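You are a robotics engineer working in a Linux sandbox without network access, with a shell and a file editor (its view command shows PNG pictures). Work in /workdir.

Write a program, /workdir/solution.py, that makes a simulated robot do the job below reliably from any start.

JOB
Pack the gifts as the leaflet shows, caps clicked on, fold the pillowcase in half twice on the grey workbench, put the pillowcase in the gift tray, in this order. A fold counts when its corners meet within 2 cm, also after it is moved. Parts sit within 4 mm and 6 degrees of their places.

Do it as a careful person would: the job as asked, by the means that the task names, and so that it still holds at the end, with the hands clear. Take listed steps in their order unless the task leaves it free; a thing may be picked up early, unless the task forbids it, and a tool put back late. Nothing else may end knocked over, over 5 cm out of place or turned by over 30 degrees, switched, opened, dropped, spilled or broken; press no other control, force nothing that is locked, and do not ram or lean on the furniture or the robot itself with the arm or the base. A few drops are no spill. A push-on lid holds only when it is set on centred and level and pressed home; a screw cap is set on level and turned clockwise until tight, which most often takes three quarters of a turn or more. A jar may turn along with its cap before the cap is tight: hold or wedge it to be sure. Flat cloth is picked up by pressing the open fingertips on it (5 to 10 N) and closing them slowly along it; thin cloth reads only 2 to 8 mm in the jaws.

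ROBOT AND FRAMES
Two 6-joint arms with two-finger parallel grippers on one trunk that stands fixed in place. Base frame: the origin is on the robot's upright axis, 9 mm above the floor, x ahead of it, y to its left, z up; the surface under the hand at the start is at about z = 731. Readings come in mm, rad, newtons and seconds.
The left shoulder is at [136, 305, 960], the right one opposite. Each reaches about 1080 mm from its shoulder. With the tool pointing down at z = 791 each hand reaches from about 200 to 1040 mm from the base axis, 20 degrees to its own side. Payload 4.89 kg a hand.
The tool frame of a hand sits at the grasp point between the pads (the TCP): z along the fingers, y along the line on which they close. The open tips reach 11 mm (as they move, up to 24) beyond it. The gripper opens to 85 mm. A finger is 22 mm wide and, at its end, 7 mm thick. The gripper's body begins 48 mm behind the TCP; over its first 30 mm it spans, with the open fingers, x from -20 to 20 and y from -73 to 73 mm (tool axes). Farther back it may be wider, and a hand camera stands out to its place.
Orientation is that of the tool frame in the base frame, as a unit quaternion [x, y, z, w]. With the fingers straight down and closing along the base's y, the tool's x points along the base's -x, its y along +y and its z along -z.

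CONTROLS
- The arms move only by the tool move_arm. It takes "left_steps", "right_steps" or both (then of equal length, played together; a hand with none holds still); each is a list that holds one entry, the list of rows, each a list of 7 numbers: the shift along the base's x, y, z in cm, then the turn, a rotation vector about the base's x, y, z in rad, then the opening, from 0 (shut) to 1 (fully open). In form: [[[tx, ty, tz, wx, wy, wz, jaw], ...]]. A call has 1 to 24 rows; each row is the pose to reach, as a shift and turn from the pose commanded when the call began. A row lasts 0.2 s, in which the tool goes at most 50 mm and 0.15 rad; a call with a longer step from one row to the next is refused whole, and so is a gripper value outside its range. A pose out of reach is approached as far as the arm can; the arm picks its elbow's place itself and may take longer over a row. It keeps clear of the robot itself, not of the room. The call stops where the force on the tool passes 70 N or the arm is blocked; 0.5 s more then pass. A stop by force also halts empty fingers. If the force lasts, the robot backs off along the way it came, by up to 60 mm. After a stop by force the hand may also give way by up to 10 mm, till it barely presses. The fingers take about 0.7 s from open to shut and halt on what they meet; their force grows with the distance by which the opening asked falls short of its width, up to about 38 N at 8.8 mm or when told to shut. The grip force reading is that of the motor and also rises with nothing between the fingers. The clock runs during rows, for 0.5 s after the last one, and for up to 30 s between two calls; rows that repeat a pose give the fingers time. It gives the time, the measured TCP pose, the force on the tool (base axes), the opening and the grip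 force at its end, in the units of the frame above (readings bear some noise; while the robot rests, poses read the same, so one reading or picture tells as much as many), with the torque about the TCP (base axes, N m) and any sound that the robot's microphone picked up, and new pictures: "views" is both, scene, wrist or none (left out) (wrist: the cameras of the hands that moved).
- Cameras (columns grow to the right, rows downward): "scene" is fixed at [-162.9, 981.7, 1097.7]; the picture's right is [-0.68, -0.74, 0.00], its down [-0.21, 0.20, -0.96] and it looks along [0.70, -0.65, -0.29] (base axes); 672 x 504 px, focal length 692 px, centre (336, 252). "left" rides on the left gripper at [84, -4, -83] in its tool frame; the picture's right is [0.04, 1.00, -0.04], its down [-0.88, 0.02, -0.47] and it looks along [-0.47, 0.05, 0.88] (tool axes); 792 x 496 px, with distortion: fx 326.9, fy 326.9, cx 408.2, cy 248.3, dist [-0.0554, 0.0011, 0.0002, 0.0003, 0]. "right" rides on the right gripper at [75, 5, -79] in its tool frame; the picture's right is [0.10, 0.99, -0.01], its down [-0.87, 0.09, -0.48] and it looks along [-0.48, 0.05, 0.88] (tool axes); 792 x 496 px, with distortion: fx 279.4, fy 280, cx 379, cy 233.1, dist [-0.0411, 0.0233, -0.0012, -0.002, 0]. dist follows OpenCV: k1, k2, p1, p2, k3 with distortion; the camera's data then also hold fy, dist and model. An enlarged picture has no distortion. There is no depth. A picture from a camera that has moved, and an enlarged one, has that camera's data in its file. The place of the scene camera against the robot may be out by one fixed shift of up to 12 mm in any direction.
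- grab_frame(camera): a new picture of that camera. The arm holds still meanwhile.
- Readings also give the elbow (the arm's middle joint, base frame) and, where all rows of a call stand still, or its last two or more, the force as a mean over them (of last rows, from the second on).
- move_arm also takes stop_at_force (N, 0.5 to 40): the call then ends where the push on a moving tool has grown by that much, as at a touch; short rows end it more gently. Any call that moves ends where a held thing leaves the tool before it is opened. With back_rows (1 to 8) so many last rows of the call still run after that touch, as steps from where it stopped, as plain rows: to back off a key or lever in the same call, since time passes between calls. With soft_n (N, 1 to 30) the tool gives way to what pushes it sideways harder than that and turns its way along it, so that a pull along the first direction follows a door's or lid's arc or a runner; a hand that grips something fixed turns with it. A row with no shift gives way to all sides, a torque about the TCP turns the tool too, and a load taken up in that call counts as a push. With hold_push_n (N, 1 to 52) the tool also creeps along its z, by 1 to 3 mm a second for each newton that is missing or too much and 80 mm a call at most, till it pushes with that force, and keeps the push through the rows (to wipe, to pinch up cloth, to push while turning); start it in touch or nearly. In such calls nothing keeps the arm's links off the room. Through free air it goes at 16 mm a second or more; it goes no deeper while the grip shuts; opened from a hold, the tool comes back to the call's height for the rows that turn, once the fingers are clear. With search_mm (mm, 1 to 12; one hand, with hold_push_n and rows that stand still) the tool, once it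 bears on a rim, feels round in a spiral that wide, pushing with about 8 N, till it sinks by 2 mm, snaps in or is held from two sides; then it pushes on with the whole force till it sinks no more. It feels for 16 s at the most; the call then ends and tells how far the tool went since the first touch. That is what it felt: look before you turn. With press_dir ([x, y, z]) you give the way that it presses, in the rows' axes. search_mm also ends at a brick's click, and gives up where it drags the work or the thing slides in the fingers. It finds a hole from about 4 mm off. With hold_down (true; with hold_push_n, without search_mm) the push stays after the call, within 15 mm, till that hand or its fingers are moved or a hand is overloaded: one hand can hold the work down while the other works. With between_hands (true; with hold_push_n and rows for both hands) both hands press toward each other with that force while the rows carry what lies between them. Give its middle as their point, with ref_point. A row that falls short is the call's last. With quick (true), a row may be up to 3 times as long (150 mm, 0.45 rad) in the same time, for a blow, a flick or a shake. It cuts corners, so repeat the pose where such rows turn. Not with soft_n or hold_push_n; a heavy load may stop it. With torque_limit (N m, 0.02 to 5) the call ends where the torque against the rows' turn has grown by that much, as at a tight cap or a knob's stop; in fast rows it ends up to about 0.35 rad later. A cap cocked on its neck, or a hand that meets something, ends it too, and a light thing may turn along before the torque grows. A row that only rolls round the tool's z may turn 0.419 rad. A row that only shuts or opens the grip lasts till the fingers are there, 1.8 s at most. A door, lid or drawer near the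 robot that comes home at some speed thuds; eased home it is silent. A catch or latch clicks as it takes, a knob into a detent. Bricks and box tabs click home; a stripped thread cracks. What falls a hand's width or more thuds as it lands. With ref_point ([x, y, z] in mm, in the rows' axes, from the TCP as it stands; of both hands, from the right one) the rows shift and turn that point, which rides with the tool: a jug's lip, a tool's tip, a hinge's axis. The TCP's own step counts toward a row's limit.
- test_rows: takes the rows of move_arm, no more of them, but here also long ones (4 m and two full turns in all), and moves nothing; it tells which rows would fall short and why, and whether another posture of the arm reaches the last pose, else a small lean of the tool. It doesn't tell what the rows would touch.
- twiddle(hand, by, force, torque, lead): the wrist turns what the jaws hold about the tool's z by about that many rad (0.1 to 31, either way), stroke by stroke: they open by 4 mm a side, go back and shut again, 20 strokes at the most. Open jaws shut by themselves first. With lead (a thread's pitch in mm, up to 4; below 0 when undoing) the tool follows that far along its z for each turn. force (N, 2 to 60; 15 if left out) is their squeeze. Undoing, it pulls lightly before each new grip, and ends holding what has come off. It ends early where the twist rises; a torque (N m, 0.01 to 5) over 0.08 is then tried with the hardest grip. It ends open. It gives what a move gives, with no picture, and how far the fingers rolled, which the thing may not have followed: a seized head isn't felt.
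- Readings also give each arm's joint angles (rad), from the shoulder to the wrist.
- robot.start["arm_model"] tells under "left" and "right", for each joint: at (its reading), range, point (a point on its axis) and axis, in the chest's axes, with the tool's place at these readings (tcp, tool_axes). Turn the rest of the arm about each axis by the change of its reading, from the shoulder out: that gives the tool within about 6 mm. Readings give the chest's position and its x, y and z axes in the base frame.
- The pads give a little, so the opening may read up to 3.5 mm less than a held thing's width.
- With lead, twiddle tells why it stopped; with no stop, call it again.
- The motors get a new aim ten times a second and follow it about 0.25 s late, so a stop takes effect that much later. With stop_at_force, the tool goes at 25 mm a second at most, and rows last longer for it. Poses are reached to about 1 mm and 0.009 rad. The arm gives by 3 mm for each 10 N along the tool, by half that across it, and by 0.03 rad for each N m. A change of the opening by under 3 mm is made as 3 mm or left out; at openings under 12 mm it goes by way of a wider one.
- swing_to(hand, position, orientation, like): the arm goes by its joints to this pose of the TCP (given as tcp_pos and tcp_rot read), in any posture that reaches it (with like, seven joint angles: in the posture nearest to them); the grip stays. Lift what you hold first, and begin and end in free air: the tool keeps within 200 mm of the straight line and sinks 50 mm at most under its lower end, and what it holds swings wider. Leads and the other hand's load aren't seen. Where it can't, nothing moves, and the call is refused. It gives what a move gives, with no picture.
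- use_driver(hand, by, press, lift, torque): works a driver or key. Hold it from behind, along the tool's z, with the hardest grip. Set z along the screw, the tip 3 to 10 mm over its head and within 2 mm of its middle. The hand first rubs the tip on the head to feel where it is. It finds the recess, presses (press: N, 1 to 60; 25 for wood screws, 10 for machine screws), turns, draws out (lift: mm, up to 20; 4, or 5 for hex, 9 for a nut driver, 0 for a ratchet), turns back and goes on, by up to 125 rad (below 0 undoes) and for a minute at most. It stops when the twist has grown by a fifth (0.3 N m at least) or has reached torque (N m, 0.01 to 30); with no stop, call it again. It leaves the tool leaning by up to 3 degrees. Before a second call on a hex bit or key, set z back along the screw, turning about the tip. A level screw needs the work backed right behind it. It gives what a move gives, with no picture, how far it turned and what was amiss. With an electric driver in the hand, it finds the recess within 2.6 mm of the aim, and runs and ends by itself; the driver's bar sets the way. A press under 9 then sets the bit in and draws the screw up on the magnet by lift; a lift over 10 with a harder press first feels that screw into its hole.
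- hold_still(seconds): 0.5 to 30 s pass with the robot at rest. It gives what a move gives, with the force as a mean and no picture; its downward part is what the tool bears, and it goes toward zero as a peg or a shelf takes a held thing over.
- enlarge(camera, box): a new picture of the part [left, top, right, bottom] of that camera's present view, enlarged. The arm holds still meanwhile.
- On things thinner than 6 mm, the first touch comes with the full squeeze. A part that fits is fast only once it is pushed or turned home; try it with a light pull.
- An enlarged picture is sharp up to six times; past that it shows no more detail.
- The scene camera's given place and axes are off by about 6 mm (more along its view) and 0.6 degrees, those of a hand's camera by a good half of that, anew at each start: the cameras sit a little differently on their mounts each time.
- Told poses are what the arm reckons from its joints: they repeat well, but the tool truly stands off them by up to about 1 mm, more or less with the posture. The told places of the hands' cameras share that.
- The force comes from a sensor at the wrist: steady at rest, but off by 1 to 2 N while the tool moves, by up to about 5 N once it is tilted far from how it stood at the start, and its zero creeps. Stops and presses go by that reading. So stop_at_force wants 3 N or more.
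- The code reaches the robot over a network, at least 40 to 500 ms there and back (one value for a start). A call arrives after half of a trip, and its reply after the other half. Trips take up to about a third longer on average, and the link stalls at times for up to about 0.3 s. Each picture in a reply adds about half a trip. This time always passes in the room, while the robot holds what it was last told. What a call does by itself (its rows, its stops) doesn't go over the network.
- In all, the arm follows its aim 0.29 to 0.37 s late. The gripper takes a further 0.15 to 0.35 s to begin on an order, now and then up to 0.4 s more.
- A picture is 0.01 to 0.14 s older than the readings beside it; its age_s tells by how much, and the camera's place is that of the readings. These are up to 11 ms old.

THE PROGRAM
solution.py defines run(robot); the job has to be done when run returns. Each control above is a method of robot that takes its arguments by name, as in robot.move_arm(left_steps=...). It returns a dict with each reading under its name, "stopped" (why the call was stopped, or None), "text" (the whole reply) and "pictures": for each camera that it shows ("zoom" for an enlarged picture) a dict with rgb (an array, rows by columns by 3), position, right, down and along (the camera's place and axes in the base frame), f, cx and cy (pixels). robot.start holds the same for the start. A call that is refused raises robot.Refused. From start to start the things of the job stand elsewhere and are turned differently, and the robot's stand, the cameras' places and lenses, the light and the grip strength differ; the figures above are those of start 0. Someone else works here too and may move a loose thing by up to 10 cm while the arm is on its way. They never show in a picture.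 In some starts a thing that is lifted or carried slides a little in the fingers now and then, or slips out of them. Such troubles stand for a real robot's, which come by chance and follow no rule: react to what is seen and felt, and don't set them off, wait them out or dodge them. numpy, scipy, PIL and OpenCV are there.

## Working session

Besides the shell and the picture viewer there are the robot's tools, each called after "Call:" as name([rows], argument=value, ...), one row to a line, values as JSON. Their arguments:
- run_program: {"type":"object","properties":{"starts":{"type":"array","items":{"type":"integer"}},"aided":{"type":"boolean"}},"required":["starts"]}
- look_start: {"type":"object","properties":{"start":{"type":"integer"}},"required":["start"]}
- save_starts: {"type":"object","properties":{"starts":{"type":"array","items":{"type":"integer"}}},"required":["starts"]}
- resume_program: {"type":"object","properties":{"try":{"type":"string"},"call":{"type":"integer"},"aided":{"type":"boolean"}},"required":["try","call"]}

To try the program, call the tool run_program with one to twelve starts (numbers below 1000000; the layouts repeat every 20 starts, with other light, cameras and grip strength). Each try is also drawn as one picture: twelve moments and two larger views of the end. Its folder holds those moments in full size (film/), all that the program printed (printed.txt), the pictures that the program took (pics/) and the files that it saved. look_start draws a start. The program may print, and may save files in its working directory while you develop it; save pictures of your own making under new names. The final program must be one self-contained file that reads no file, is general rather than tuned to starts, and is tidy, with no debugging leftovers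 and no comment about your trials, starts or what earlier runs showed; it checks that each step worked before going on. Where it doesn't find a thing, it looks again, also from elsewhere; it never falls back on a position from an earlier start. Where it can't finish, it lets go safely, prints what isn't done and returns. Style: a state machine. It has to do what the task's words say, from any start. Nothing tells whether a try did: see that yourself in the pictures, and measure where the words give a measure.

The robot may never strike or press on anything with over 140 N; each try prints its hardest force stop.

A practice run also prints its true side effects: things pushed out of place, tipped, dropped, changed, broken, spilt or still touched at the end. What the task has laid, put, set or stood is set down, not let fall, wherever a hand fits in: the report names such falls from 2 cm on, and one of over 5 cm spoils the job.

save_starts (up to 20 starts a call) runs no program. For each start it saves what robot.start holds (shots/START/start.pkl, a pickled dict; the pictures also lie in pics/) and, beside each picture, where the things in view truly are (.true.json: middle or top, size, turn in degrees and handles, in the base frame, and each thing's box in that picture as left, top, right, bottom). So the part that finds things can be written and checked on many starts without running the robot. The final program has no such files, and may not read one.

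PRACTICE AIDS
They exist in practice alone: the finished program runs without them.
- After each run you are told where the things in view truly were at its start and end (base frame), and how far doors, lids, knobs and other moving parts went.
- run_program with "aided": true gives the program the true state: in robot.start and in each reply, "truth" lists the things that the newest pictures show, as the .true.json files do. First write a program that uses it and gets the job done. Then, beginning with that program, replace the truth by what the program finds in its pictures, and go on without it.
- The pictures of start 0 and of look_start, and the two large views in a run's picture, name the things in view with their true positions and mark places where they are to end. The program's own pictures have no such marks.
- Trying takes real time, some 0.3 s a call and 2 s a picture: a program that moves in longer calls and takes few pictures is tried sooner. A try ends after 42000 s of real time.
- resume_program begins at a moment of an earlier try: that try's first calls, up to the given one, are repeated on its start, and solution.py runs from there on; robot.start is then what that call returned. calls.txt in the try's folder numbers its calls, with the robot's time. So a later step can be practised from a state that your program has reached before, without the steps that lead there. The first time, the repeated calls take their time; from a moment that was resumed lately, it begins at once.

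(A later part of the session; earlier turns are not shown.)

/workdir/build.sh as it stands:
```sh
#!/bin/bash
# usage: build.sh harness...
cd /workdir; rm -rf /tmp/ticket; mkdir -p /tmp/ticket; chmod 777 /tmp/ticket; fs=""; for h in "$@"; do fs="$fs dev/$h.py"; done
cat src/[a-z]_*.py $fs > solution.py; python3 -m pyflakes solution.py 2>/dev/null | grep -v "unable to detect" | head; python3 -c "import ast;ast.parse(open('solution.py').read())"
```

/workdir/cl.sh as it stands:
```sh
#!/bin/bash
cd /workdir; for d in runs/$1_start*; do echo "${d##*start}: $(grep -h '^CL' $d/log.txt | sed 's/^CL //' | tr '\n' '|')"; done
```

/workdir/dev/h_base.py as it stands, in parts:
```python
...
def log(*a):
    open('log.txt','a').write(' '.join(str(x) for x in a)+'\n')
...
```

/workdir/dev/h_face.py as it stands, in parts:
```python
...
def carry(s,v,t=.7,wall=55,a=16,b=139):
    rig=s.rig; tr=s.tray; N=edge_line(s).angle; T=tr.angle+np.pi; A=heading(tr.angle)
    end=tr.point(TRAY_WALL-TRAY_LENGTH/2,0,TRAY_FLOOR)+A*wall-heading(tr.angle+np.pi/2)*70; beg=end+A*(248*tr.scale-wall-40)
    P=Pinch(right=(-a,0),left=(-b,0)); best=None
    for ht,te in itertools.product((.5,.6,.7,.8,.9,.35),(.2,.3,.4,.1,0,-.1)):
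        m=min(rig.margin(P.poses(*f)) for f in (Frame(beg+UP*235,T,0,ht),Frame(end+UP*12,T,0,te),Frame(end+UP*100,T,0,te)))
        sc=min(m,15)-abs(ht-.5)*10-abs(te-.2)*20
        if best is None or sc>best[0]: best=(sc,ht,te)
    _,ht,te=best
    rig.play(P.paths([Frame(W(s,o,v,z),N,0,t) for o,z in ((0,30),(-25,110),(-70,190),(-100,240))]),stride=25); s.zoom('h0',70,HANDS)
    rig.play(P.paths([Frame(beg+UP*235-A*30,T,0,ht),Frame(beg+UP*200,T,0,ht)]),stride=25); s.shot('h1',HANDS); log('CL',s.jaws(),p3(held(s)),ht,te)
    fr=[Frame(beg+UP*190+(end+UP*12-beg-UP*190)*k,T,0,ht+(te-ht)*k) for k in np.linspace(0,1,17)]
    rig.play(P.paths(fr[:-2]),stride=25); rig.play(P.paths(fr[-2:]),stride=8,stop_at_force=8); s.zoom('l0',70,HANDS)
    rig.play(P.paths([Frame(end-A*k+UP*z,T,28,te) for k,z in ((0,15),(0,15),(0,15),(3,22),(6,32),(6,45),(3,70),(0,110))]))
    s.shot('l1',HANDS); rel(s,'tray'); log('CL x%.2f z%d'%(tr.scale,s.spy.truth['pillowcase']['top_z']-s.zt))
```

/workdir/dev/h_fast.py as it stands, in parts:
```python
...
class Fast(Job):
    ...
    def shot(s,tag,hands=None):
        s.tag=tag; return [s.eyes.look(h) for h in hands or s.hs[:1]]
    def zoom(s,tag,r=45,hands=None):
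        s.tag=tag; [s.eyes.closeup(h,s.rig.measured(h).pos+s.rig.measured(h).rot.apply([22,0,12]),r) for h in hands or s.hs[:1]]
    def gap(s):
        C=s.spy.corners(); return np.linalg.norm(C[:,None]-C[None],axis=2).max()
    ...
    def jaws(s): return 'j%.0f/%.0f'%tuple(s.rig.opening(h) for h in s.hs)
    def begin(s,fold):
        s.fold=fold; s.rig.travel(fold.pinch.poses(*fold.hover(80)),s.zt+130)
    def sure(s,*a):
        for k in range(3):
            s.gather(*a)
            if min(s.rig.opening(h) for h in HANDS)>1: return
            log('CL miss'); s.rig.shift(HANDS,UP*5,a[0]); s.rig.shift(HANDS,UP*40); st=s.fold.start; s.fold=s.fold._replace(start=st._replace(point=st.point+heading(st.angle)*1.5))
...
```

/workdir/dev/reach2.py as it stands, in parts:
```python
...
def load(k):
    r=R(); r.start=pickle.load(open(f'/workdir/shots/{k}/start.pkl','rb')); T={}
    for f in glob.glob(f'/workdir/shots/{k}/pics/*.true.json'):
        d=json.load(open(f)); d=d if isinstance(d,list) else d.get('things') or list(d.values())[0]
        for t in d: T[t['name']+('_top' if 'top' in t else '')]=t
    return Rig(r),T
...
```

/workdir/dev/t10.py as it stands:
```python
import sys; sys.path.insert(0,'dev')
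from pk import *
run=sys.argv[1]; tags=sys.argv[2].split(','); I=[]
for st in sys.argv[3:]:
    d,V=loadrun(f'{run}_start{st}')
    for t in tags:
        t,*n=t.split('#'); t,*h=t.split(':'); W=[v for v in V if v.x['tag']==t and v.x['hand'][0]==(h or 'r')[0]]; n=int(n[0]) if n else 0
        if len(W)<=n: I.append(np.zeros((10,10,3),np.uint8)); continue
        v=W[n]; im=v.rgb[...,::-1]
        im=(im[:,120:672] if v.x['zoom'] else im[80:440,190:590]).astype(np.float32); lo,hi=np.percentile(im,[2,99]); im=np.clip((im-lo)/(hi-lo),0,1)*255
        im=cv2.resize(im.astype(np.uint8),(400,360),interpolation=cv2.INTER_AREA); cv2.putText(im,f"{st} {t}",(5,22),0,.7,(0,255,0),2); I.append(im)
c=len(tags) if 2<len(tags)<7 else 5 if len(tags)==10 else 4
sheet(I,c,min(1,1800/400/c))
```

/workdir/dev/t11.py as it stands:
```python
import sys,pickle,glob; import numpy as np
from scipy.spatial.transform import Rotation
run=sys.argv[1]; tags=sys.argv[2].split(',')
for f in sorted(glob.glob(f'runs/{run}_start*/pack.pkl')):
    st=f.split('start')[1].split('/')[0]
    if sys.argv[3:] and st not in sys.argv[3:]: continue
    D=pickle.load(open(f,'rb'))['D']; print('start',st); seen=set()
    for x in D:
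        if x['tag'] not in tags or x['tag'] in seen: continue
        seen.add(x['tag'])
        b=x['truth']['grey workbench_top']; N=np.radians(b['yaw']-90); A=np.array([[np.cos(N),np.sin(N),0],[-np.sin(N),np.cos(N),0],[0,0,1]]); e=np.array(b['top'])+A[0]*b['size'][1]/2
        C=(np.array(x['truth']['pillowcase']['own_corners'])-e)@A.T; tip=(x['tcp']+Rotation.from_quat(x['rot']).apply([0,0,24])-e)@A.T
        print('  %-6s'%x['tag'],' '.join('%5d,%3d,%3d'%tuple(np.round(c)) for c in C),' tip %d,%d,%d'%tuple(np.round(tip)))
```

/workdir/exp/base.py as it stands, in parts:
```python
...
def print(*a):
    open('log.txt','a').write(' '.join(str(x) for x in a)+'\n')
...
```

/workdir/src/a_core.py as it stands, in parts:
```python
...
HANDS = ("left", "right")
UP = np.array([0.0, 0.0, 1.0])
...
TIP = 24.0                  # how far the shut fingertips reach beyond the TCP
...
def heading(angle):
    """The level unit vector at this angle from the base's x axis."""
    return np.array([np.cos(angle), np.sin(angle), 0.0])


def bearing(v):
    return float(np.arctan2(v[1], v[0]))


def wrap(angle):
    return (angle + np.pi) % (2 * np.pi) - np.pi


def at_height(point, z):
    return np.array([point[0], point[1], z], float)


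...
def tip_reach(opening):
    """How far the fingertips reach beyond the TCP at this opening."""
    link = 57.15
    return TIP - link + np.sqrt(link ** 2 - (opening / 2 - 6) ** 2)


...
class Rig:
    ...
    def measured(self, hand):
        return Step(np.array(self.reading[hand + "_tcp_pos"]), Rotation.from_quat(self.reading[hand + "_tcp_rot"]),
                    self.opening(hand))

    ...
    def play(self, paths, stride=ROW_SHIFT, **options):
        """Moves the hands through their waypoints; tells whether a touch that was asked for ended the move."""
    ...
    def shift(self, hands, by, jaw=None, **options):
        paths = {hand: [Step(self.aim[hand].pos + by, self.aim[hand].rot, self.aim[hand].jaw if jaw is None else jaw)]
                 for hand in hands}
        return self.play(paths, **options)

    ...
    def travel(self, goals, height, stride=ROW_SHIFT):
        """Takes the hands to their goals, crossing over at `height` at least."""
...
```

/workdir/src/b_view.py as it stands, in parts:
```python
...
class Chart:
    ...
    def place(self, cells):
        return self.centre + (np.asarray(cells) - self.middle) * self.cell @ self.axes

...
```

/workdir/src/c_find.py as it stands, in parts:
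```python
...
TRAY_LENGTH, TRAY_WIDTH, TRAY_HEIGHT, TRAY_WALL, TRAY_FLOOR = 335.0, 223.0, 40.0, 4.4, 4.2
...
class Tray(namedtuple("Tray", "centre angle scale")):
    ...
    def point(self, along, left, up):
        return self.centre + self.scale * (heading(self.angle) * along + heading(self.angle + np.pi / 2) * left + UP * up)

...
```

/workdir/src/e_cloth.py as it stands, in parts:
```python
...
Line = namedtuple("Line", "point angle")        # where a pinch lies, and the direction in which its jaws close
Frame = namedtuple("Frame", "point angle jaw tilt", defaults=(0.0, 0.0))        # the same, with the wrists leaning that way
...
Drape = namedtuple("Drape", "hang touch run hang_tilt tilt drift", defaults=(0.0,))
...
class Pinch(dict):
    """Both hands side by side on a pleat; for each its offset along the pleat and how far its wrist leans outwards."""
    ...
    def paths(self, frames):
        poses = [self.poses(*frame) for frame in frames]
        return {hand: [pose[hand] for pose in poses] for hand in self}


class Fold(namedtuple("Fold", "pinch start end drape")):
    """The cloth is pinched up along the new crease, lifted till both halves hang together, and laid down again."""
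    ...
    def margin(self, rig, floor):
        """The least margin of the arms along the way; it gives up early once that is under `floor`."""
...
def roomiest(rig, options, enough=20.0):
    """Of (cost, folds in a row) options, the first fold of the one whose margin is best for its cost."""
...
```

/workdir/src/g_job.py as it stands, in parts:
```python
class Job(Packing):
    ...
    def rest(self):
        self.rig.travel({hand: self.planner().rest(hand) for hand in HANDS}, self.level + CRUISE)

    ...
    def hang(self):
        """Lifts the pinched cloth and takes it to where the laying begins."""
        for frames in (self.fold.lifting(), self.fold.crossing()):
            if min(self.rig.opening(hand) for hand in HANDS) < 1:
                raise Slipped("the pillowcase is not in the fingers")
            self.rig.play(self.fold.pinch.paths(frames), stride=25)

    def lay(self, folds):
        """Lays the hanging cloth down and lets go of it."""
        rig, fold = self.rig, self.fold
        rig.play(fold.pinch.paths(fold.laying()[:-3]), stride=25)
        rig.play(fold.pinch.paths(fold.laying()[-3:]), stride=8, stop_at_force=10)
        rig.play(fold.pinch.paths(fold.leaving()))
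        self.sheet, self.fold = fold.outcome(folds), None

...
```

```bash
cd /workdir && cat > dev/h_m.py <<'EOF'
def edge_line(s):
    b=s.spy.truth['grey workbench_top']; N=s.a+np.pi; N=N+wrap(4*(np.radians(b['yaw'])-N))/4; e=np.array(b['top'])+heading(N)*b['size'][1]/2
    r=heading(N+np.pi/2); return Line(e+r*((s.place.point-e)@r),N)
def E(s,P):   # out, right, up
    e=edge_line(s); return (np.array(P)-e.point)@np.array([heading(e.angle),heading(e.angle+np.pi/2),UP]).T
def W(s,o,v,z=0):
    e=edge_line(s); return e.point+heading(e.angle)*o+heading(e.angle+np.pi/2)*v+UP*z
def p3(Q): return ' '.join(','.join('%d'%round(x) for x in q) for q in Q)
def rel(s,tag):
    C=E(s,s.C()); log('CL',tag,p3((C[[1,2,3]]-C[0])),'G%.0f'%s.gap())
G1,G2=Pinch(left=(16,0),right=(170,0)),Pinch(left=(16,0),right=(139,0))
def spot(s,P,near,far=False):
    N=edge_line(s).angle; fr=[(7,-15,.7),(7,35,.7),(3,130,.7)]+[(-175,55,-.5),(-200,30,-.5)]*far
    return max(range(-150,31,10),key=lambda v:min(20,*(s.rig.margin(P.poses(W(s,o,v,z),N,0,t)) for o,z,t in fr))-abs(v-near)/20)
def fold90(s,v,off=0,dl=-.012):
    s.rest(); P=s.place; A,L=heading(P.angle),heading(P.angle+np.pi/2); pinch=Pinch(left=(-129,0),right=(129,0)); opts=[]
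    for turn,back,side,ht,t in itertools.product((90,80,70,60,50),(40,20),(-25,25,-60),(.5,.2,.7),(.5,.3)):
        an=P.angle+np.pi+np.radians(turn); mid=P.point-A*back+L*side
        opts.append(((90-turn)/2+(40-back)/10+abs(side+v+102)/30+abs(.5-ht)*20+(.5-t)*10,[Fold(pinch,Line(P.point+A*off,P.angle+np.pi+dl),Line(mid+heading(an)*102,an),Drape(205,205,250,ht,t))]))
    f=roomiest(s.rig,opts,20); s.begin(f); s.sure(48,8,1); s.hang(); s.lay(1); s.shot('strip',HANDS); C=E(s,s.C()); log('CL t%.0f'%np.degrees(wrap(f.end.angle-f.start.angle)),p3((C[:2]-C[:1:-1])[:,:2]))
def slide(s,K0,a0,v,feet,tag,d=29,sp=.12,F=3):
    rig=s.rig; a1=edge_line(s).angle+np.pi/2; K1=W(s,d,v); feet=np.array(feet); ax=lambda a:np.array([heading(a),heading(a+np.pi/2)]); pv=feet.mean(0)
    def poses(k,z):
        ang=a0+wrap(a1-a0)*min(k/.75,1); c0,c1=K0+pv@ax(a0),K1+pv@ax(a1); l,r=c0+(c1-c0)*k**1.5+(feet-pv)@ax(ang)
        return Pinch(left=(0,sp),right=(np.linalg.norm(l-r),sp)).poses(l+UP*z,bearing(r-l)-np.pi/2)
    rig.travel(poses(0,170),s.zt+130); s.shot(tag+'h',HANDS); rig.play({h:[p] for h,p in poses(0,50).items()}); rig.play({h:[p] for h,p in poses(0,10).items()},stride=12)
    rig.play({h:[rig.aim[h]]*6 for h in HANDS},hold_push_n=F)
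    rig.play({h:[poses(k,0)[h]._replace(pos=at_height(poses(k,0)[h].pos,rig.aim[h].pos[2])) for k in np.linspace(0,1,24)[1:]] for h in HANDS},hold_push_n=F)
    s.shot(tag+'1',HANDS); rig.shift(HANDS,UP*70,stride=25); s.shot(tag+'2',HANDS)
def lower_tip(s,o,v,z,j,t):
    N=edge_line(s).angle; out=heading(N); c=out*np.cos(t)-UP*np.sin(t); k=-out*np.sin(t)-UP*np.cos(t); w=max(j,3)
    return Frame(W(s,o,v,z)-c*w/2+k*(TIP-tip_reach(w)),N,j,t)
def face_grip(s,P,v,tag,t=.7,w=70):
    rig=s.rig; F=lambda o,z,j=w:lower_tip(s,o,v,z,j,t)
    rig.travel(P.poses(*F(42,40)),s.zt+90); rig.play(P.paths([F(42,0),F(38,-24),F(30,-28),F(13,-27)]),stride=10)
    rig.play(P.paths([F(16,-16),F(12,-5),F(4,3)]),stride=5)
    with suppress(Slipped): rig.play(P.paths([F(4,3,j) for j in (*np.linspace(w,10,7)[1:],0,0)]))
    s.zoom(tag,60,HANDS); log('CL',s.jaws(),p3(held(s)))
def held(s,h='left'):
    m=s.rig.measured(h); Q=m.rot.inv().apply(s.C()-m.pos); Q[:,2]=TIP-Q[:,2]; return Q[np.linalg.norm(Q,axis=1)<70][:,[0,2]]
def fold_over(s,P,v,t=.7,depth=27,over=0,hi=55,te=-.6):
    rig=s.rig; N=edge_line(s).angle
    while min(rig.margin(P.poses(W(s,o,v,z),N,0,te)) for o,z in ((-180,hi),(-205,30),(-190,70)))<3: te+=.05
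    def far(): C=E(s,s.C())[[0,3]]; return C[:,0].min(),C[:,1].min()
    rig.play(P.paths([Frame(W(s,o,v,z),N,0,k) for o,z,k in ((5,40,t),(0,130,.5))]),stride=20); s.shot('top',HANDS); o1,v1=far(); n=o1+151; g=o1+depth-over; R=np.hypot(g-n,hi-10)
    A=np.linspace(np.pi/2,np.arctan2(hi-10,g-n),7); K=np.linspace(.3,1,7)
    rig.play(P.paths([Frame(W(s,n+R*np.cos(a),v+(v1-v)*k,10+R*np.sin(a)),N,0,.5+(te-.5)*k) for a,k in zip(A,K)]),stride=20)
    s.zoom('f0',70,HANDS); o2,v2=far(); g=o2+depth
    rig.play(P.paths([Frame(W(s,g,v2,25),N,0,te)]),stride=10); rig.play(P.paths([Frame(W(s,g,v2,11),N,0,te)]),stride=4,stop_at_force=6); s.zoom('f1',60); o3,v3=far()
    log('CL te%.2f far%d,%d %d,%d %d,%d'%(te,o1,v1-v,o2-o1,v2-v1,o3-o2,v3-v2))
    rig.play(P.paths([Frame(W(s,g-b,v2,z),N,28,te) for b,z in ((0,18),(0,18),(0,18),(8,20),(16,23),(25,27),(10,70))]+[Frame(W(s,g+30,v2,110),N,28,0)]))
    s.shot('f2',HANDS); rel(s,'f2')
def carry(s,P,v,t=.7,wall=55):
    rig=s.rig; tr=s.tray; N=edge_line(s).angle; T=tr.angle+np.pi; A=heading(tr.angle)
    end=tr.point(TRAY_WALL-TRAY_LENGTH/2,0,TRAY_FLOOR)+A*wall+heading(tr.angle+np.pi/2)*75; beg=end+A*(248*tr.scale-wall-40); best=None
    for ht,te in itertools.product((.5,.6,.7,.8,.9,1,.35),(.2,.3,.4,.1,0,-.1)):
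        m=min(rig.margin(P.poses(*f)) for f in (Frame(beg+UP*235-A*30,T,0,ht),Frame(beg+UP*200,T,0,ht),Frame(end+UP*12,T,0,te),Frame(end+UP*70,T,0,te)))
        sc=min(m,15)-abs(ht-.5)*10-abs(te-.2)*20
        if best is None or sc>best[0]: best=(sc,ht,te,m)
    _,ht,te,m=best
    rig.play(P.paths([Frame(W(s,o,v,z),N,0,t) for o,z in ((0,30),(-25,110),(-70,190),(-100,240))]),stride=25)
    rig.play(P.paths([Frame(beg+UP*235-A*30,T,0,ht),Frame(beg+UP*200,T,0,ht)]),stride=25); s.shot('h1',HANDS); log('CL',ht,te,'m%d'%m)
    fr=[Frame(beg+UP*190+(end+UP*12-beg-UP*190)*k,T,0,ht+(te-ht)*k) for k in np.linspace(0,1,17)]
    rig.play(P.paths(fr[:-2]),stride=25); rig.play(P.paths(fr[-2:]),stride=8,stop_at_force=8); s.zoom('l0',70)
    rig.play(P.paths([Frame(end-A*k+UP*z,T,28,te) for k,z in ((0,15),(0,15),(0,15),(3,22),(6,32),(6,45),(3,70),(0,100))]))
    s.shot('l1',HANDS); rel(s,'tray'); log('CL x%.2f z%d'%(tr.scale,s.spy.truth['pillowcase']['top_z']-s.zt))
def to_fold2(s,**k):
    s.side=-1; v=spot(s,G1,-100,True); fold90(s,v); C=s.C(); a=bearing(C[0]+C[3]-C[1]-C[2])-np.pi/2; ax=np.array([heading(a),heading(a+np.pi/2)])
    slide(s,at_height((C[[1,2]]@ax.T).min(0)@ax,s.zt),a,v,((25,58),(165,80)),'s'); face_grip(s,G1,v,'g1'); fold_over(s,G1,v,**k); return v
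def to_tray(s,v):
    v=spot(s,G2,v+25); C=E(s,s.C()).min(0); slide(s,W(s,C[0],C[1]),edge_line(s).angle,v,((35,58),(112,165)),'t'); rel(s,'tu'); face_grip(s,G2,v,'g2'); carry(s,G2,v)
def trial(s): to_tray(s,to_fold2(s))
EOF
./build.sh h_base h_fast h_m
```

```text
(no output)
```

Call:
run_program(starts=[0,2,7,8], aided=true)

```text
start 0: the program ran to its end; ended at 124 s after 70 calls; force stops 0; side effects: none; picture: runs/053_start0/film.png
truly, at the start (base frame, mm): pillow mist bottle middle [692.0, 629.0, 791.0], turned -49.0 degrees; sleep balm jar middle [500.0, 507.0, 761.0], turned 4.0 degrees; lavender oil bottle middle [606.0, 560.0, 779.0], turned 139.0 degrees; white spray cap middle [718.0, 522.0, 753.0], turned -111.0 degrees; balm lid middle [599.0, 443.0, 747.0], turned 126.0 degrees; pillowcase middle [688.0, 191.0, 731.0], its own corners [[452.0, 298.0, 732.0], [520.0, 4.0, 732.0], [914.0, 90.0, 733.0], [846.0, 383.0, 732.0]], 100% lying open; grey workbench top [865.0, 203.0, 731.0], turned -76.0 degrees; gift tray top [715.0, -178.0, 735.0], turned -76.0 degrees; small gift board middle [616.0, 522.0, 735.0], turned -65.0 degrees
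truly, at the end (base frame, mm): pillow mist bottle middle [692.0, 629.0, 791.0], turned -49.0 degrees; sleep balm jar middle [500.0, 507.0, 761.0], turned 4.0 degrees; lavender oil bottle middle [606.0, 560.0, 779.0], turned 139.0 degrees; white spray cap middle [718.0, 522.0, 753.0], turned -111.0 degrees; balm lid middle [599.0, 443.0, 747.0], turned 126.0 degrees; pillowcase middle [708.0, -172.0, 741.0], its own corners [[599.0, -133.0, 740.0], [603.0, -140.0, 736.0], [600.0, -141.0, 738.0], [601.0, -141.0, 740.0]], 24% lying open; grey workbench top [865.0, 203.0, 731.0], turned -76.0 degrees; gift tray top [715.0, -185.0, 735.0], turned -76.0 degrees; gift tray middle [753.0, -176.0, 751.0], turned -76.0 degrees

start 2: the program ran to its end; ended at 132 s after 70 calls; force stops 0; side effects: none; picture: runs/053_start2/film.png
truly, at the start (base frame, mm): pillow mist bottle middle [635.0, 298.0, 797.0], turned -36.0 degrees; sleep balm jar middle [423.0, 363.0, 765.0], turned 90.0 degrees; lavender oil bottle middle [471.0, 255.0, 786.0], turned 107.0 degrees; white spray cap middle [612.0, 198.0, 761.0], turned 61.0 degrees; balm lid middle [395.0, 218.0, 755.0], turned -38.0 degrees; pillowcase middle [519.0, -63.0, 740.0], its own corners [[335.0, 120.0, 740.0], [295.0, -179.0, 740.0], [694.0, -237.0, 741.0], [734.0, 61.0, 740.0]], 100% lying open; grey workbench top [688.0, -114.0, 739.0], turned -97.0 degrees; gift tray top [415.0, -418.0, 743.0], turned -97.0 degrees; gift set leaflet middle [905.0, -176.0, 870.0], turned -117.0 degrees; small gift board middle [497.0, 267.0, 743.0], turned -97.0 degrees; gift tray middle [453.0, -423.0, 758.0], turned -97.0 degrees
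truly, at the end (base frame, mm): pillow mist bottle middle [635.0, 298.0, 797.0], turned -36.0 degrees; sleep balm jar middle [423.0, 363.0, 765.0], turned 90.0 degrees; lavender oil bottle middle [471.0, 255.0, 786.0], turned 107.0 degrees; white spray cap middle [612.0, 198.0, 761.0], turned 61.0 degrees; balm lid middle [395.0, 218.0, 755.0], turned -38.0 degrees; pillowcase middle [424.0, -367.0, 755.0], its own corners [[483.0, -190.0, 740.0], [348.0, -233.0, 748.0], [349.0, -441.0, 744.0], [334.0, -334.0, 744.0]], 37% lying open; grey workbench top [688.0, -114.0, 739.0], turned -97.0 degrees; gift tray top [415.0, -418.0, 743.0], turned -97.0 degrees; gift tray middle [453.0, -423.0, 758.0], turned -97.0 degrees

start 7: the program ran to its end; ended at 132 s after 70 calls; force stops 0; side effects: none; picture: runs/053_start7/film.png
truly, at the start (base frame, mm): pillow mist bottle middle [569.0, 178.0, 799.0], turned -91.0 degrees; sleep balm jar middle [641.0, 262.0, 775.0], turned 179.0 degrees; lavender oil bottle middle [754.0, 289.0, 793.0], turned 111.0 degrees; white spray cap middle [703.0, 269.0, 766.0], turned -61.0 degrees; balm lid middle [818.0, 185.0, 759.0], turned -177.0 degrees; pillowcase middle [695.0, -99.0, 744.0], its own corners [[519.0, 90.0, 744.0], [468.0, -207.0, 744.0], [864.0, -280.0, 745.0], [915.0, 17.0, 744.0]], 100% lying open; grey workbench top [862.0, -156.0, 743.0], turned -99.0 degrees; gift tray top [575.0, -449.0, 747.0], turned -99.0 degrees; small gift board middle [769.0, 232.0, 747.0], turned -91.0 degrees; gift tray middle [617.0, -456.0, 764.0], turned -99.0 degrees
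truly, at the end (base frame, mm): pillow mist bottle middle [569.0, 178.0, 799.0], turned -91.0 degrees; sleep balm jar middle [641.0, 262.0, 775.0], turned 179.0 degrees; lavender oil bottle middle [754.0, 289.0, 793.0], turned 111.0 degrees; white spray cap middle [703.0, 269.0, 766.0], turned -61.0 degrees; balm lid middle [818.0, 185.0, 759.0], turned -177.0 degrees; pillowcase middle [563.0, -445.0, 752.0], its own corners [[467.0, -365.0, 753.0], [477.0, -378.0, 748.0], [471.0, -378.0, 750.0], [469.0, -359.0, 749.0]], 27% lying open; grey workbench top [862.0, -156.0, 743.0], turned -99.0 degrees; gift tray top [575.0, -449.0, 747.0], turned -99.0 degrees; gift tray middle [617.0, -456.0, 764.0], turned -99.0 degrees

start 8: the program ran to its end; ended at 114 s after 70 calls; force stops 0; side effects: none; picture: runs/053_start8/film.png
truly, at the start (base frame, mm): pillow mist bottle middle [598.0, 461.0, 810.0], turned 132.0 degrees; sleep balm jar middle [416.0, 514.0, 777.0], turned -55.0 degrees; lavender oil bottle middle [451.0, 429.0, 798.0], turned -88.0 degrees; white spray cap middle [553.0, 418.0, 772.0], turned -125.0 degrees; balm lid middle [656.0, 378.0, 766.0], turned 75.0 degrees; pillowcase middle [612.0, 130.0, 750.0], its own corners [[399.0, 278.0, 750.0], [412.0, -23.0, 750.0], [815.0, -11.0, 752.0], [802.0, 290.0, 750.0]], 100% lying open; grey workbench top [787.0, 110.0, 750.0], turned -87.0 degrees; gift tray top [570.0, -237.0, 753.0], turned -87.0 degrees; small gift board middle [560.0, 448.0, 754.0], turned -95.0 degrees; gift tray middle [610.0, -235.0, 769.0], turned -87.0 degrees
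truly, at the end (base frame, mm): pillow mist bottle middle [598.0, 461.0, 810.0], turned 132.0 degrees; sleep balm jar middle [416.0, 514.0, 777.0], turned -55.0 degrees; lavender oil bottle middle [451.0, 429.0, 798.0], turned -88.0 degrees; white spray cap middle [553.0, 418.0, 772.0], turned -125.0 degrees; balm lid middle [656.0, 378.0, 766.0], turned 75.0 degrees; pillowcase middle [564.0, -243.0, 757.0], its own corners [[467.0, -163.0, 756.0], [473.0, -185.0, 754.0], [472.0, -187.0, 756.0], [472.0, -154.0, 754.0]], 28% lying open; grey workbench top [787.0, 110.0, 750.0], turned -87.0 degrees; gift tray top [570.0, -237.0, 753.0], turned -87.0 degrees; gift tray middle [610.0, -235.0, 769.0], turned -87.0 degrees
```

```bash
cd /workdir && ./cl.sh 053; grep -c "out of reach" runs/053*/log.txt
```

```text
0: t71 2,1 1,-1|j2/3 13,25 10,27|te-0.50 far-206,-5 0,0 -1,2|f2 -8,-1,4 -6,-3,3 -1,-3,3 G9|tu 4,-8,9 5,-2,8 4,-1,0 G13|j4/4 3,19 15,30 5,28 3,26|0.5 0.2 m31|tray 2,-8,4 2,0,4 3,0,2 G9|x1.00 z30|
2: t91 2,4 1,2|j3/3 10,1 5,13|te-0.60 far-201,-5 0,0 -1,0|f2 111,168,17 -25,4,2 0,-5,2 G213|tu -166,109,18 0,-27,9 5,0,0 G215|j9/4 -16,17 10,26 -16,23|0.35 -0.1 m9|tray -129,-59,-8 2,102,-4 -26,206,-4 G285|x0.96 z46|
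7: t91 1,4 1,1|j3/3 11,27 12,29|te-0.60 far-203,-8 0,0 0,0|f2 -12,-6,5 -18,-6,1 0,-5,2 G19|tu 6,-12,5 6,-18,1 5,0,1 G19|j4/4 -5,17 7,30 13,30 -5,25|1 0.2 m9|tray 12,-11,5 11,-18,1 6,1,2 G21|x1.07 z29|
8: t91 -3,4 -2,-2|j2/2 12,21 10,27|te-0.60 far-210,-6 0,0 0,0|f2 -24,-4,1 -30,1,-1 4,-4,3 G34|tu 5,-21,0 -4,-32,-1 5,3,1 G36|j4/5 -2,9 20,22 28,10 -5,17|0.5 0.2 m33|tray 5,-22,2 -1,-31,0 1,2,2 G33|x1.00 z30|
runs/053_start0/log.txt:0
runs/053_start2/log.txt:1
runs/053_start7/log.txt:0
runs/053_start8/log.txt:0
```

```bash
cd /workdir && python3 dev/t11.py 053 sh,s1,s2,g1,top,f0,f1,f2; python3 dev/t10.py 053 s1:l,g1:l,f0:l,f1:l,f2:l 0 2 7 8
```

```text
start 0
  sh       -69,-105,  1  -348,  6,  1  -351,  4,  3   -69,-104,  2  tip -114,-61,170
  s1        26, -5, -8  -269,-10,  1  -270,-14,  3    27, -4, -3  tip -29,20,3
  s2        26, -5,-10  -269,-10,  1  -269,-13,  3    28, -5, -5  tip -29,20,73
  g1        19, -2, 23  -268, -8,  1  -269,-11,  3    20,  1, 25  tip 3,11,4
  top       13, -2,152  -206, -8,  1  -207,-11,  3    12,  0,154  tip 0,11,129
  f0      -193, -8, 78  -206, -8,  1  -207,-11,  3  -193, -6, 77  tip -180,5,54
  f1      -193, -8, 35  -207, -6,  1  -208, -9,  3  -194, -6, 34  tip -180,6,11
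  f2      -214, -7,  5  -207, -6,  1  -207, -9,  4  -213, -9,  4  tip -150,5,109
start 2
  sh       -33,-137,  1  -332,-132,  1  -335,-136,  3   -33,-139,  2  tip -91,-113,170
  s1        25,-181, -9  -272,-178,  1  -274,-182,  3    27,-183, -4  tip -30,-158,3
  s2        26,-181,-10  -271,-178,  1  -273,-183,  3    27,-183, -5  tip -29,-159,71
  g1        25,-178,-14  -269,-178,  1  -270,-184,  3    11,-172, 14  tip 2,-168,4
  top       36,-37,  8  -201,-184,  1  -201,-189,  4     7,-173,141  tip 0,-168,130
  f0       -93,-15, 18  -201,-184,  1  -201,-189,  3  -182,-178, 66  tip -174,-172,55
  f1       -92,-16, 18  -202,-183,  1  -203,-188,  3  -182,-178, 23  tip -175,-173,11
  f2       -91,-15, 18  -202,-183,  1  -203,-188,  3  -227,-179,  3  tip -144,-173,110
start 7
  sh       -34,-139,  1  -334,-132,  2  -336,-137,  4   -35,-141,  3  tip -91,-115,170
  s1        29,-132, -6  -272,-133,  2  -273,-137,  4    28,-134, -2  tip -29,-109,4
  s2        29,-132, -7  -272,-133,  2  -273,-137,  4    28,-134, -2  tip -28,-109,74
  g1        20,-129, 24  -269,-130,  2  -269,-134,  4    20,-130, 26  tip 3,-118,4
  top       14,-129,154  -203,-138,  2  -203,-142,  4    13,-130,155  tip 0,-117,130
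  f0      -193,-137, 79  -203,-138,  2  -204,-142,  4  -193,-138, 77  tip -176,-125,55
  f1      -193,-137, 41  -203,-138,  2  -203,-142,  5  -193,-138, 39  tip -177,-126,17
  f2      -215,-144,  6  -203,-138,  1  -203,-143,  3  -221,-144,  2  tip -148,-127,109
start 8
  sh       -31,-90,  0  -333,-84,  1  -330,-88,  3   -29,-89,  2  tip -86,-65,170
  s1        26,-91, -3  -276,-92,  1  -273,-96,  3    28,-91,  0  tip -29,-67,3
  s2        26,-91, -5  -276,-92,  1  -273,-96,  3    28,-91, -1  tip -29,-68,72
  g1        16,-89, 22  -275,-93,  1  -271,-97,  3    19,-86, 27  tip 2,-76,6
  top       11,-89,149  -211,-95,  1  -207,-99,  4    13,-87,154  tip 0,-76,130
  f0      -197,-96, 74  -211,-95,  1  -207,-99,  4  -199,-93, 75  tip -184,-83,55
  f1      -197,-96, 30  -211,-94,  1  -207,-98,  6  -199,-93, 32  tip -184,-83,11
  f2      -235,-98,  2  -211,-94,  1  -207,-98,  4  -241,-93,  0  tip -154,-83,110
```

View /workdir/v/a.jpg

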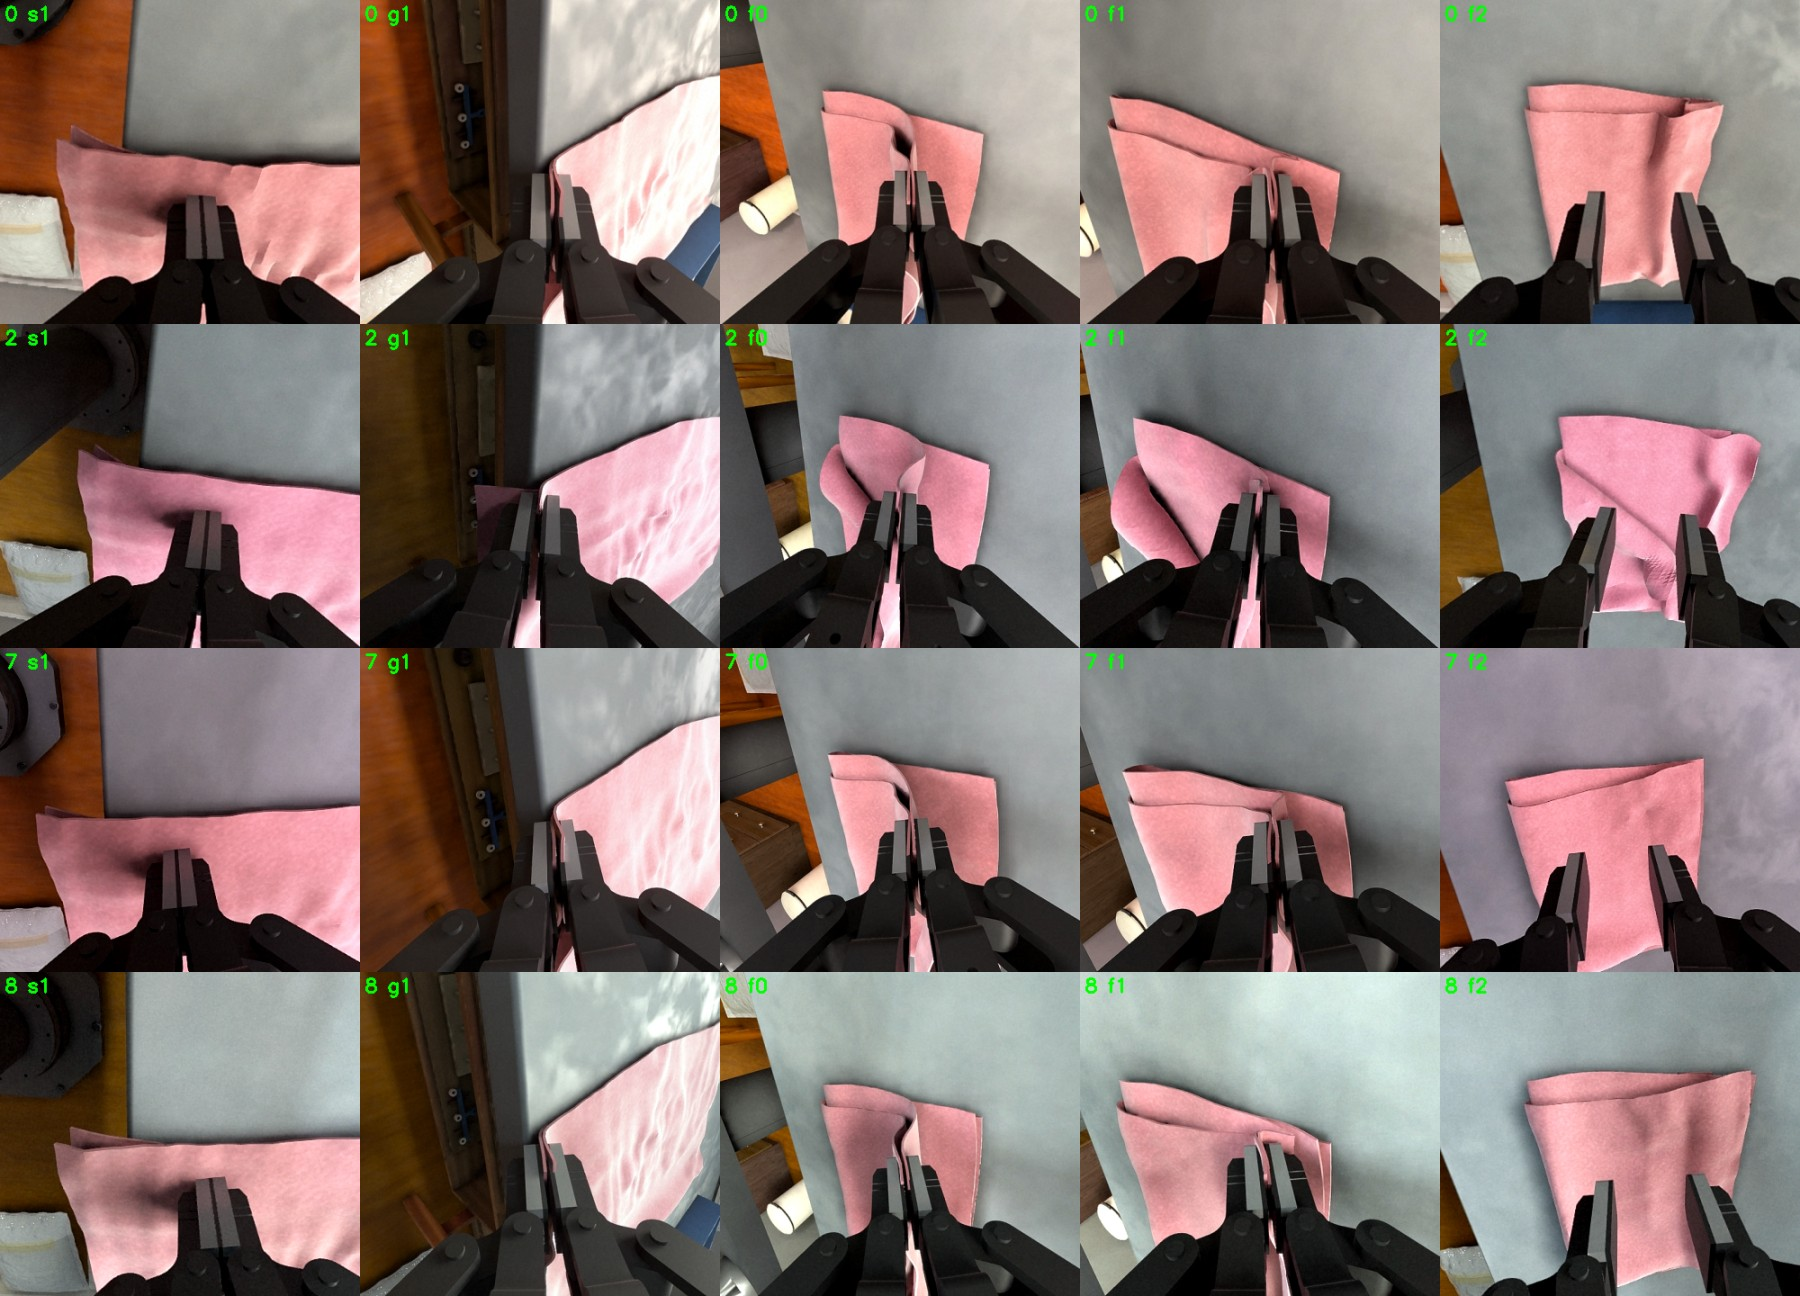

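```bash
cd /workdir && grep "out of reach" runs/053_start2/log.txt | cut -c1-450; python3 - <<'EOF'
import pickle
D=pickle.load(open('runs/053_start0/pack.pkl','rb'))['D']
print([(x['tag'],x['truth']['gift tray_top']['top'][1]) for x in D][::2])
EOF
cat src/d_grip.py
```

```text
  [26] t=59.3 real=136  l:[285.9, 104.4, 774.0] F[0.5, 2.3, -1.6] T[-0.28, -0.09, -0.24] o70.3 g0.0 r:[267.4, -48.1, 782.2] F[0.7, -0.1, -1.9] T[-0.01, -0.11, -0.03] o70.3 g0.1  {'right hand out of reach, approached as far as the arm can': "row 4 (row 4: the arm would meet the robot's body; short by 9.0 mm and 0.0 rad)"}
[('strip', -185.0), ('sh', -185.0), ('s1', -185.0), ('s2', -185.0), ('g1', -185.0), ('top', -185.0), ('f0', -185.0), ('f1', -185.0), ('f2', -185.0), ('th', -185.0), ('t1', -185.0), ('t2', -185.0), ('g2', -185.0), ('h1', -185.0), ('l1', -185.0)]


# ---------------------------------------------------------------- planning grips

# The fingers lie at `slant` to the part's axis, and their tips pass its point at `height` by `reach`.
Grip = namedtuple("Grip", "slant height reach")
Hold = namedtuple("Hold", "score pose")
Transfer = namedtuple("Transfer", "score hand take put target")
CRUISE = 175.0                  # at this height an empty hand passes over all the gifts
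ROOMY = 14.0                    # more clearance than this is no better


def hand_boxes(opening):
    """Boxes (low corner, high corner) round one half of the hand and its camera, in the tool frame."""
    inner, tip = opening / 2, tip_reach(opening)
    return np.array([((-11, inner, tip - 38), (11, inner + 8, tip)),
                     ((-15, inner, tip - 60), (15, inner + 24, tip - 32)),
                     ((-20, -10, -78), (20, max(inner + 31, 64), -48)),
                     ((-42, -10, -290), (42, 45, -72)),
                     ((30, -10, -125), (112, 35, -56))])


class Surroundings:
    """What a hand has to keep clear of, as a cloud of points."""

    def __init__(self, bench, tray, parts):
        self.level = tray.centre[2]
        insert = [tray.point(along, left, INSERT_TOP - 6) for along in range(90, 165, 12) for left in range(-108, 109, 12)]
        leaflet = [tray.point(TRAY_LENGTH / 2 + 45 + up / 3, left, up) for up in range(0, 300, 30) for left in range(-250, 640, 30)]
        self.low = np.concatenate([tray.rim(36)[0], insert, bench.board[::3] - UP * 6, *(part.surface() for part in parts)])
        self.points = np.r_[self.low, leaflet]

    def clearance(self, pose):
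        points = self.points[np.linalg.norm(self.points - pose.pos, axis=1) < 330]
        local = pose.rot.inv().apply(np.r_[points, [pose.pos - UP * 330]] - pose.pos)
        local[:, 1] = abs(local[:, 1])
        boxes = hand_boxes(pose.jaw)
        out = np.maximum(boxes[:, :1] - local, local - boxes[:, 1:])
        gap = np.min(np.linalg.norm(np.maximum(out, 0), axis=-1) + np.minimum(out.max(-1), 0))
        x, y, z = pose.rot.inv().apply(-UP)
        lowest = pose.pos[2] - (boxes * (x, abs(y), z)).max(1).sum(1).max()
        return min(gap, lowest - self.level + 8)

    def wrist_clearance(self, posture):
        starts, ends, radii = (column[2:5] for column in posture.links)
        points = self.points[::3]
        lowest = np.min(np.minimum(starts[:, 2], ends[:, 2]) - radii)
        return min(capsule_gap((starts, ends, radii), (points, points, 0.0)), lowest - self.level)

    def highest_between(self, start, end, width=110.0):
        """The height of the tallest thing near the way from one place to another."""
        way, offsets = (end - start)[:2], (self.low - start)[:, :2]
        share = np.clip(offsets @ way / max(way @ way, 1.0), 0, 1)
        near = np.linalg.norm(offsets - share[:, None] * way, axis=1) < width
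        return self.low[near, 2].max(initial=self.level + BOARD)


def grip_poses(part, grip, jaw):
    """The poses from which a hand can hold a part with this grip."""
    across = unit(np.cross(part.axis, UP)) if np.sin(part.tilt) > 0.01 else heading(0)
    for spin in np.linspace(0, 2 * np.pi, 24 if abs(part.axis[2]) > 0.7 else 2, endpoint=False):
        y = Rotation.from_rotvec(part.axis * spin).apply(across)
        z = Rotation.from_rotvec(y * grip.slant).apply(-part.axis)
        if z[2] < -0.4:
            yield Step(part.at(grip.height) + z * (grip.reach - tip_reach(2 * part.radius)),
                       Rotation.from_matrix(np.c_[np.cross(y, z), y, z]), jaw)


def way_back(pose, part, gap):
    """The shift along the fingers that takes their tips to a gap above a part."""
    down = pose.rot.apply(UP)
    return down * ((part.highest + gap + 11 * np.hypot(*down[:2]) - pose.pos[2]) / down[2] - TIP)


def grip_from_above(part, sunk=0.0):
    """A grip along the axis, as deep as the palm allows; the tips stay clear of a hole that is `sunk` deep."""
    return Grip(0.0, max(part.height - 62, sunk + 4), 0.0)


def grip_aslant(part, slant):
    """A grip whose tips stay off the bench, or off cloth on it, both with the part lying and with it on end."""
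    height, cos, sin = 0.42 * part.height, abs(np.cos(slant)), abs(np.sin(slant))
    lying, on_end = (part.radius - 4.5 - 11 * cos) / sin, (height - 2.5 - 11 * sin) / cos if cos > 0.1 else np.inf
    return Grip(slant, height, min(12.0, lying, on_end))


class Planner:
    """Chooses hands, grips and places for the gifts and caps."""

    def __init__(self, rig, bench, tray, parts):
        self.rig, self.bench = rig, bench
        self.around = Surroundings(bench, tray, parts)

    def rest(self, hand):
        """Where an idle hand waits."""
        return Step(np.array([380.0, 540.0 if hand == "left" else -540.0, self.around.level + 300]), pointing_down(0), FULL_OPEN)

    def reach(self, hand, pose):
        """The margin that the arm has at a pose, with the other hand at rest."""
        margin = self.rig.margin({**{idle: self.rest(idle) for idle in HANDS}, hand: pose}, gap=60)
        return margin if margin < 0 else min(margin, self.around.wrist_clearance(self.rig.arms[hand].posture(*pose[:2])) - 10)

    def hold(self, hand, part, grip, gapes=(22, 12), near=None):
        """The roomiest way for a hand to take or leave a part, of equals the least turned from `near`; bad ones score below 0."""
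        best = Hold(-np.inf, None)
        for gape in gapes:
            for pose in grip_poses(part, grip, 2 * part.radius + gape):
                cost = (pose.rot * (near or self.rig.aim[hand]).rot.inv()).magnitude() / 2 + (gapes[0] - gape) / 5
                raised = pose._replace(pos=at_height(pose.pos, self.around.level + CRUISE + 30))
                if ROOMY - cost > best.score and self.rig.spare_reach(hand, raised) > 0:
                    score = min(self.around.clearance(pose), ROOMY) - cost
                    if score > best.score and (reach := min(self.reach(hand, pose), self.reach(hand, raised))) > 0:
                        best = max(best, Hold(min(score, reach / 2), pose), key=lambda hold: hold.score)
        return best

    def transfer(self, part, grips, targets, gapes=(22, 12)):
        """The best way to bring a part to one of the targets, each of which comes with a score of its own."""
        best = Transfer(-np.inf, None, None, None, None)
        for hand, grip in itertools.product(HANDS, grips):
            take = self.hold(hand, part, grip)
            for merit, target in targets:
                if min(take.score, merit) > best.score + 1:
                    put = self.hold(hand, target, grip, gapes, take.pose)
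                    if min(take.score, merit, put.score) > best.score + 1:
                        best = Transfer(min(take.score, merit, put.score), hand, take.pose, put.pose, target)
        return best

    def bare_spots(self, room, count):
        """Bare places of the bench, some way apart; the roomier and the nearer to both arms, the earlier."""
        points = self.bench.chart.points()[::2, ::2].reshape(-1, 3)
        bare = self.bench.bare_round(points)
        points, bare = points[bare > room], bare[bare > room]
        points[:, 2] = self.around.level
        bare = np.minimum(bare, cKDTree(self.around.points[:, :2]).query(points[:, :2])[0])
        far = np.array([np.linalg.norm((points - arm.base)[:, :2], axis=1) for arm in self.rig.arms.values()])
        inside = np.array([self.bench.inside(point) for point in points])
        merit = np.minimum(bare - room, 20) - np.maximum(far - 780, 0).sum(0) / 5 + np.minimum(inside, 200) / 3
        spots = []
        usable = (bare > room) & (inside > 90)
        for point in points[usable][np.argsort(-merit[usable])]:
            if all(level_distance(point, spot) > 70 for spot in spots):
                spots.append(point)
            if len(spots) == count:
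                break
        return spots

    def seating(self, part, seat):
        """Straight from where the part stands to its seat."""
        sunk = (INSERT_TOP - TRAY_FLOOR) * part.scale if part.kind in GIFTS else 0.0
        return self.transfer(part, [grip_from_above(part, sunk)], [(ROOMY, seat)], (8,))

    def raising(self, part, targets):
        """Takes a lying part aslant and stands it up."""
        return self.transfer(part, [grip_aslant(part, slant) for slant in np.radians([45, -45, 35, -35, 55, -55])], targets)

    def next_move(self, part, seat):
        """The transfer that brings a part to its seat, or else a stage nearer to it."""
        if part.tilt < 0.1 and (direct := self.seating(part, seat)).score > 4:
            return direct
        stands = [part.resting(spot) for spot in self.bare_spots(part.radius + 8, 8)]
        stands = [(max(self.seating(stand, seat).score, 3), stand) for stand in stands]
        if part.standing:
            return self.transfer(part, [grip_from_above(part)], [(score, stand) for score, stand in stands if score > 4])
        if (raising := self.raising(part, stands)).score > 2:
            return raising
        beds = [part.resting(spot, heading(angle)) for spot in self.bare_spots(part.height / 2 + 12, 6)
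                for angle in np.arange(8) * np.pi / 4]
        slants = np.radians([90, -90] if part.tilt < 0.75 * np.pi else [135, -135, 145, -145])
        return self.transfer(part, [grip_aslant(part, slant) for slant in slants],
                             [(self.raising(bed, stands).score, bed) for bed in beds])

    def putting_away(self, hand, held):
        """Stands a part that a hand already holds (given in its tool frame) on a bare place."""
        grip = Grip(np.arctan2(held.axis[0], -held.axis[2]), -held.at(0) @ held.axis, tip_reach(2 * held.radius))
        stands = [held.resting(spot) for spot in self.bare_spots(held.radius + 8, 8)]
        holds = [(self.hold(hand, stand, grip), stand) for stand in stands]
        if not any(hold.pose for hold, _ in holds):
            raise Trouble(f"there is no room to set the {held.kind.name} down")
        hold, stand = max(holds, key=lambda pair: pair[0].score)
        return Transfer(hold.score, hand, None, hold.pose, stand)

    def lookouts(self, hand, point, turns, distance=300.0):
        """Poses from which a hand sees a point from these sides, counted from the way its arm reaches out."""
        for turn in turns:
            yaw = bearing(point - self.rig.arms[hand].base) + turn
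            poses = (viewpoint(point, yaw - turn * less, pitch, distance) for less, pitch in ((0, 0.3), (0.3, 0.3), (0.5, 0.5), (0.7, 0.7)))
            yield from itertools.islice((pose for pose in poses if self.reach(hand, pose) > 10 and self.around.clearance(pose) > 25), 1)
```

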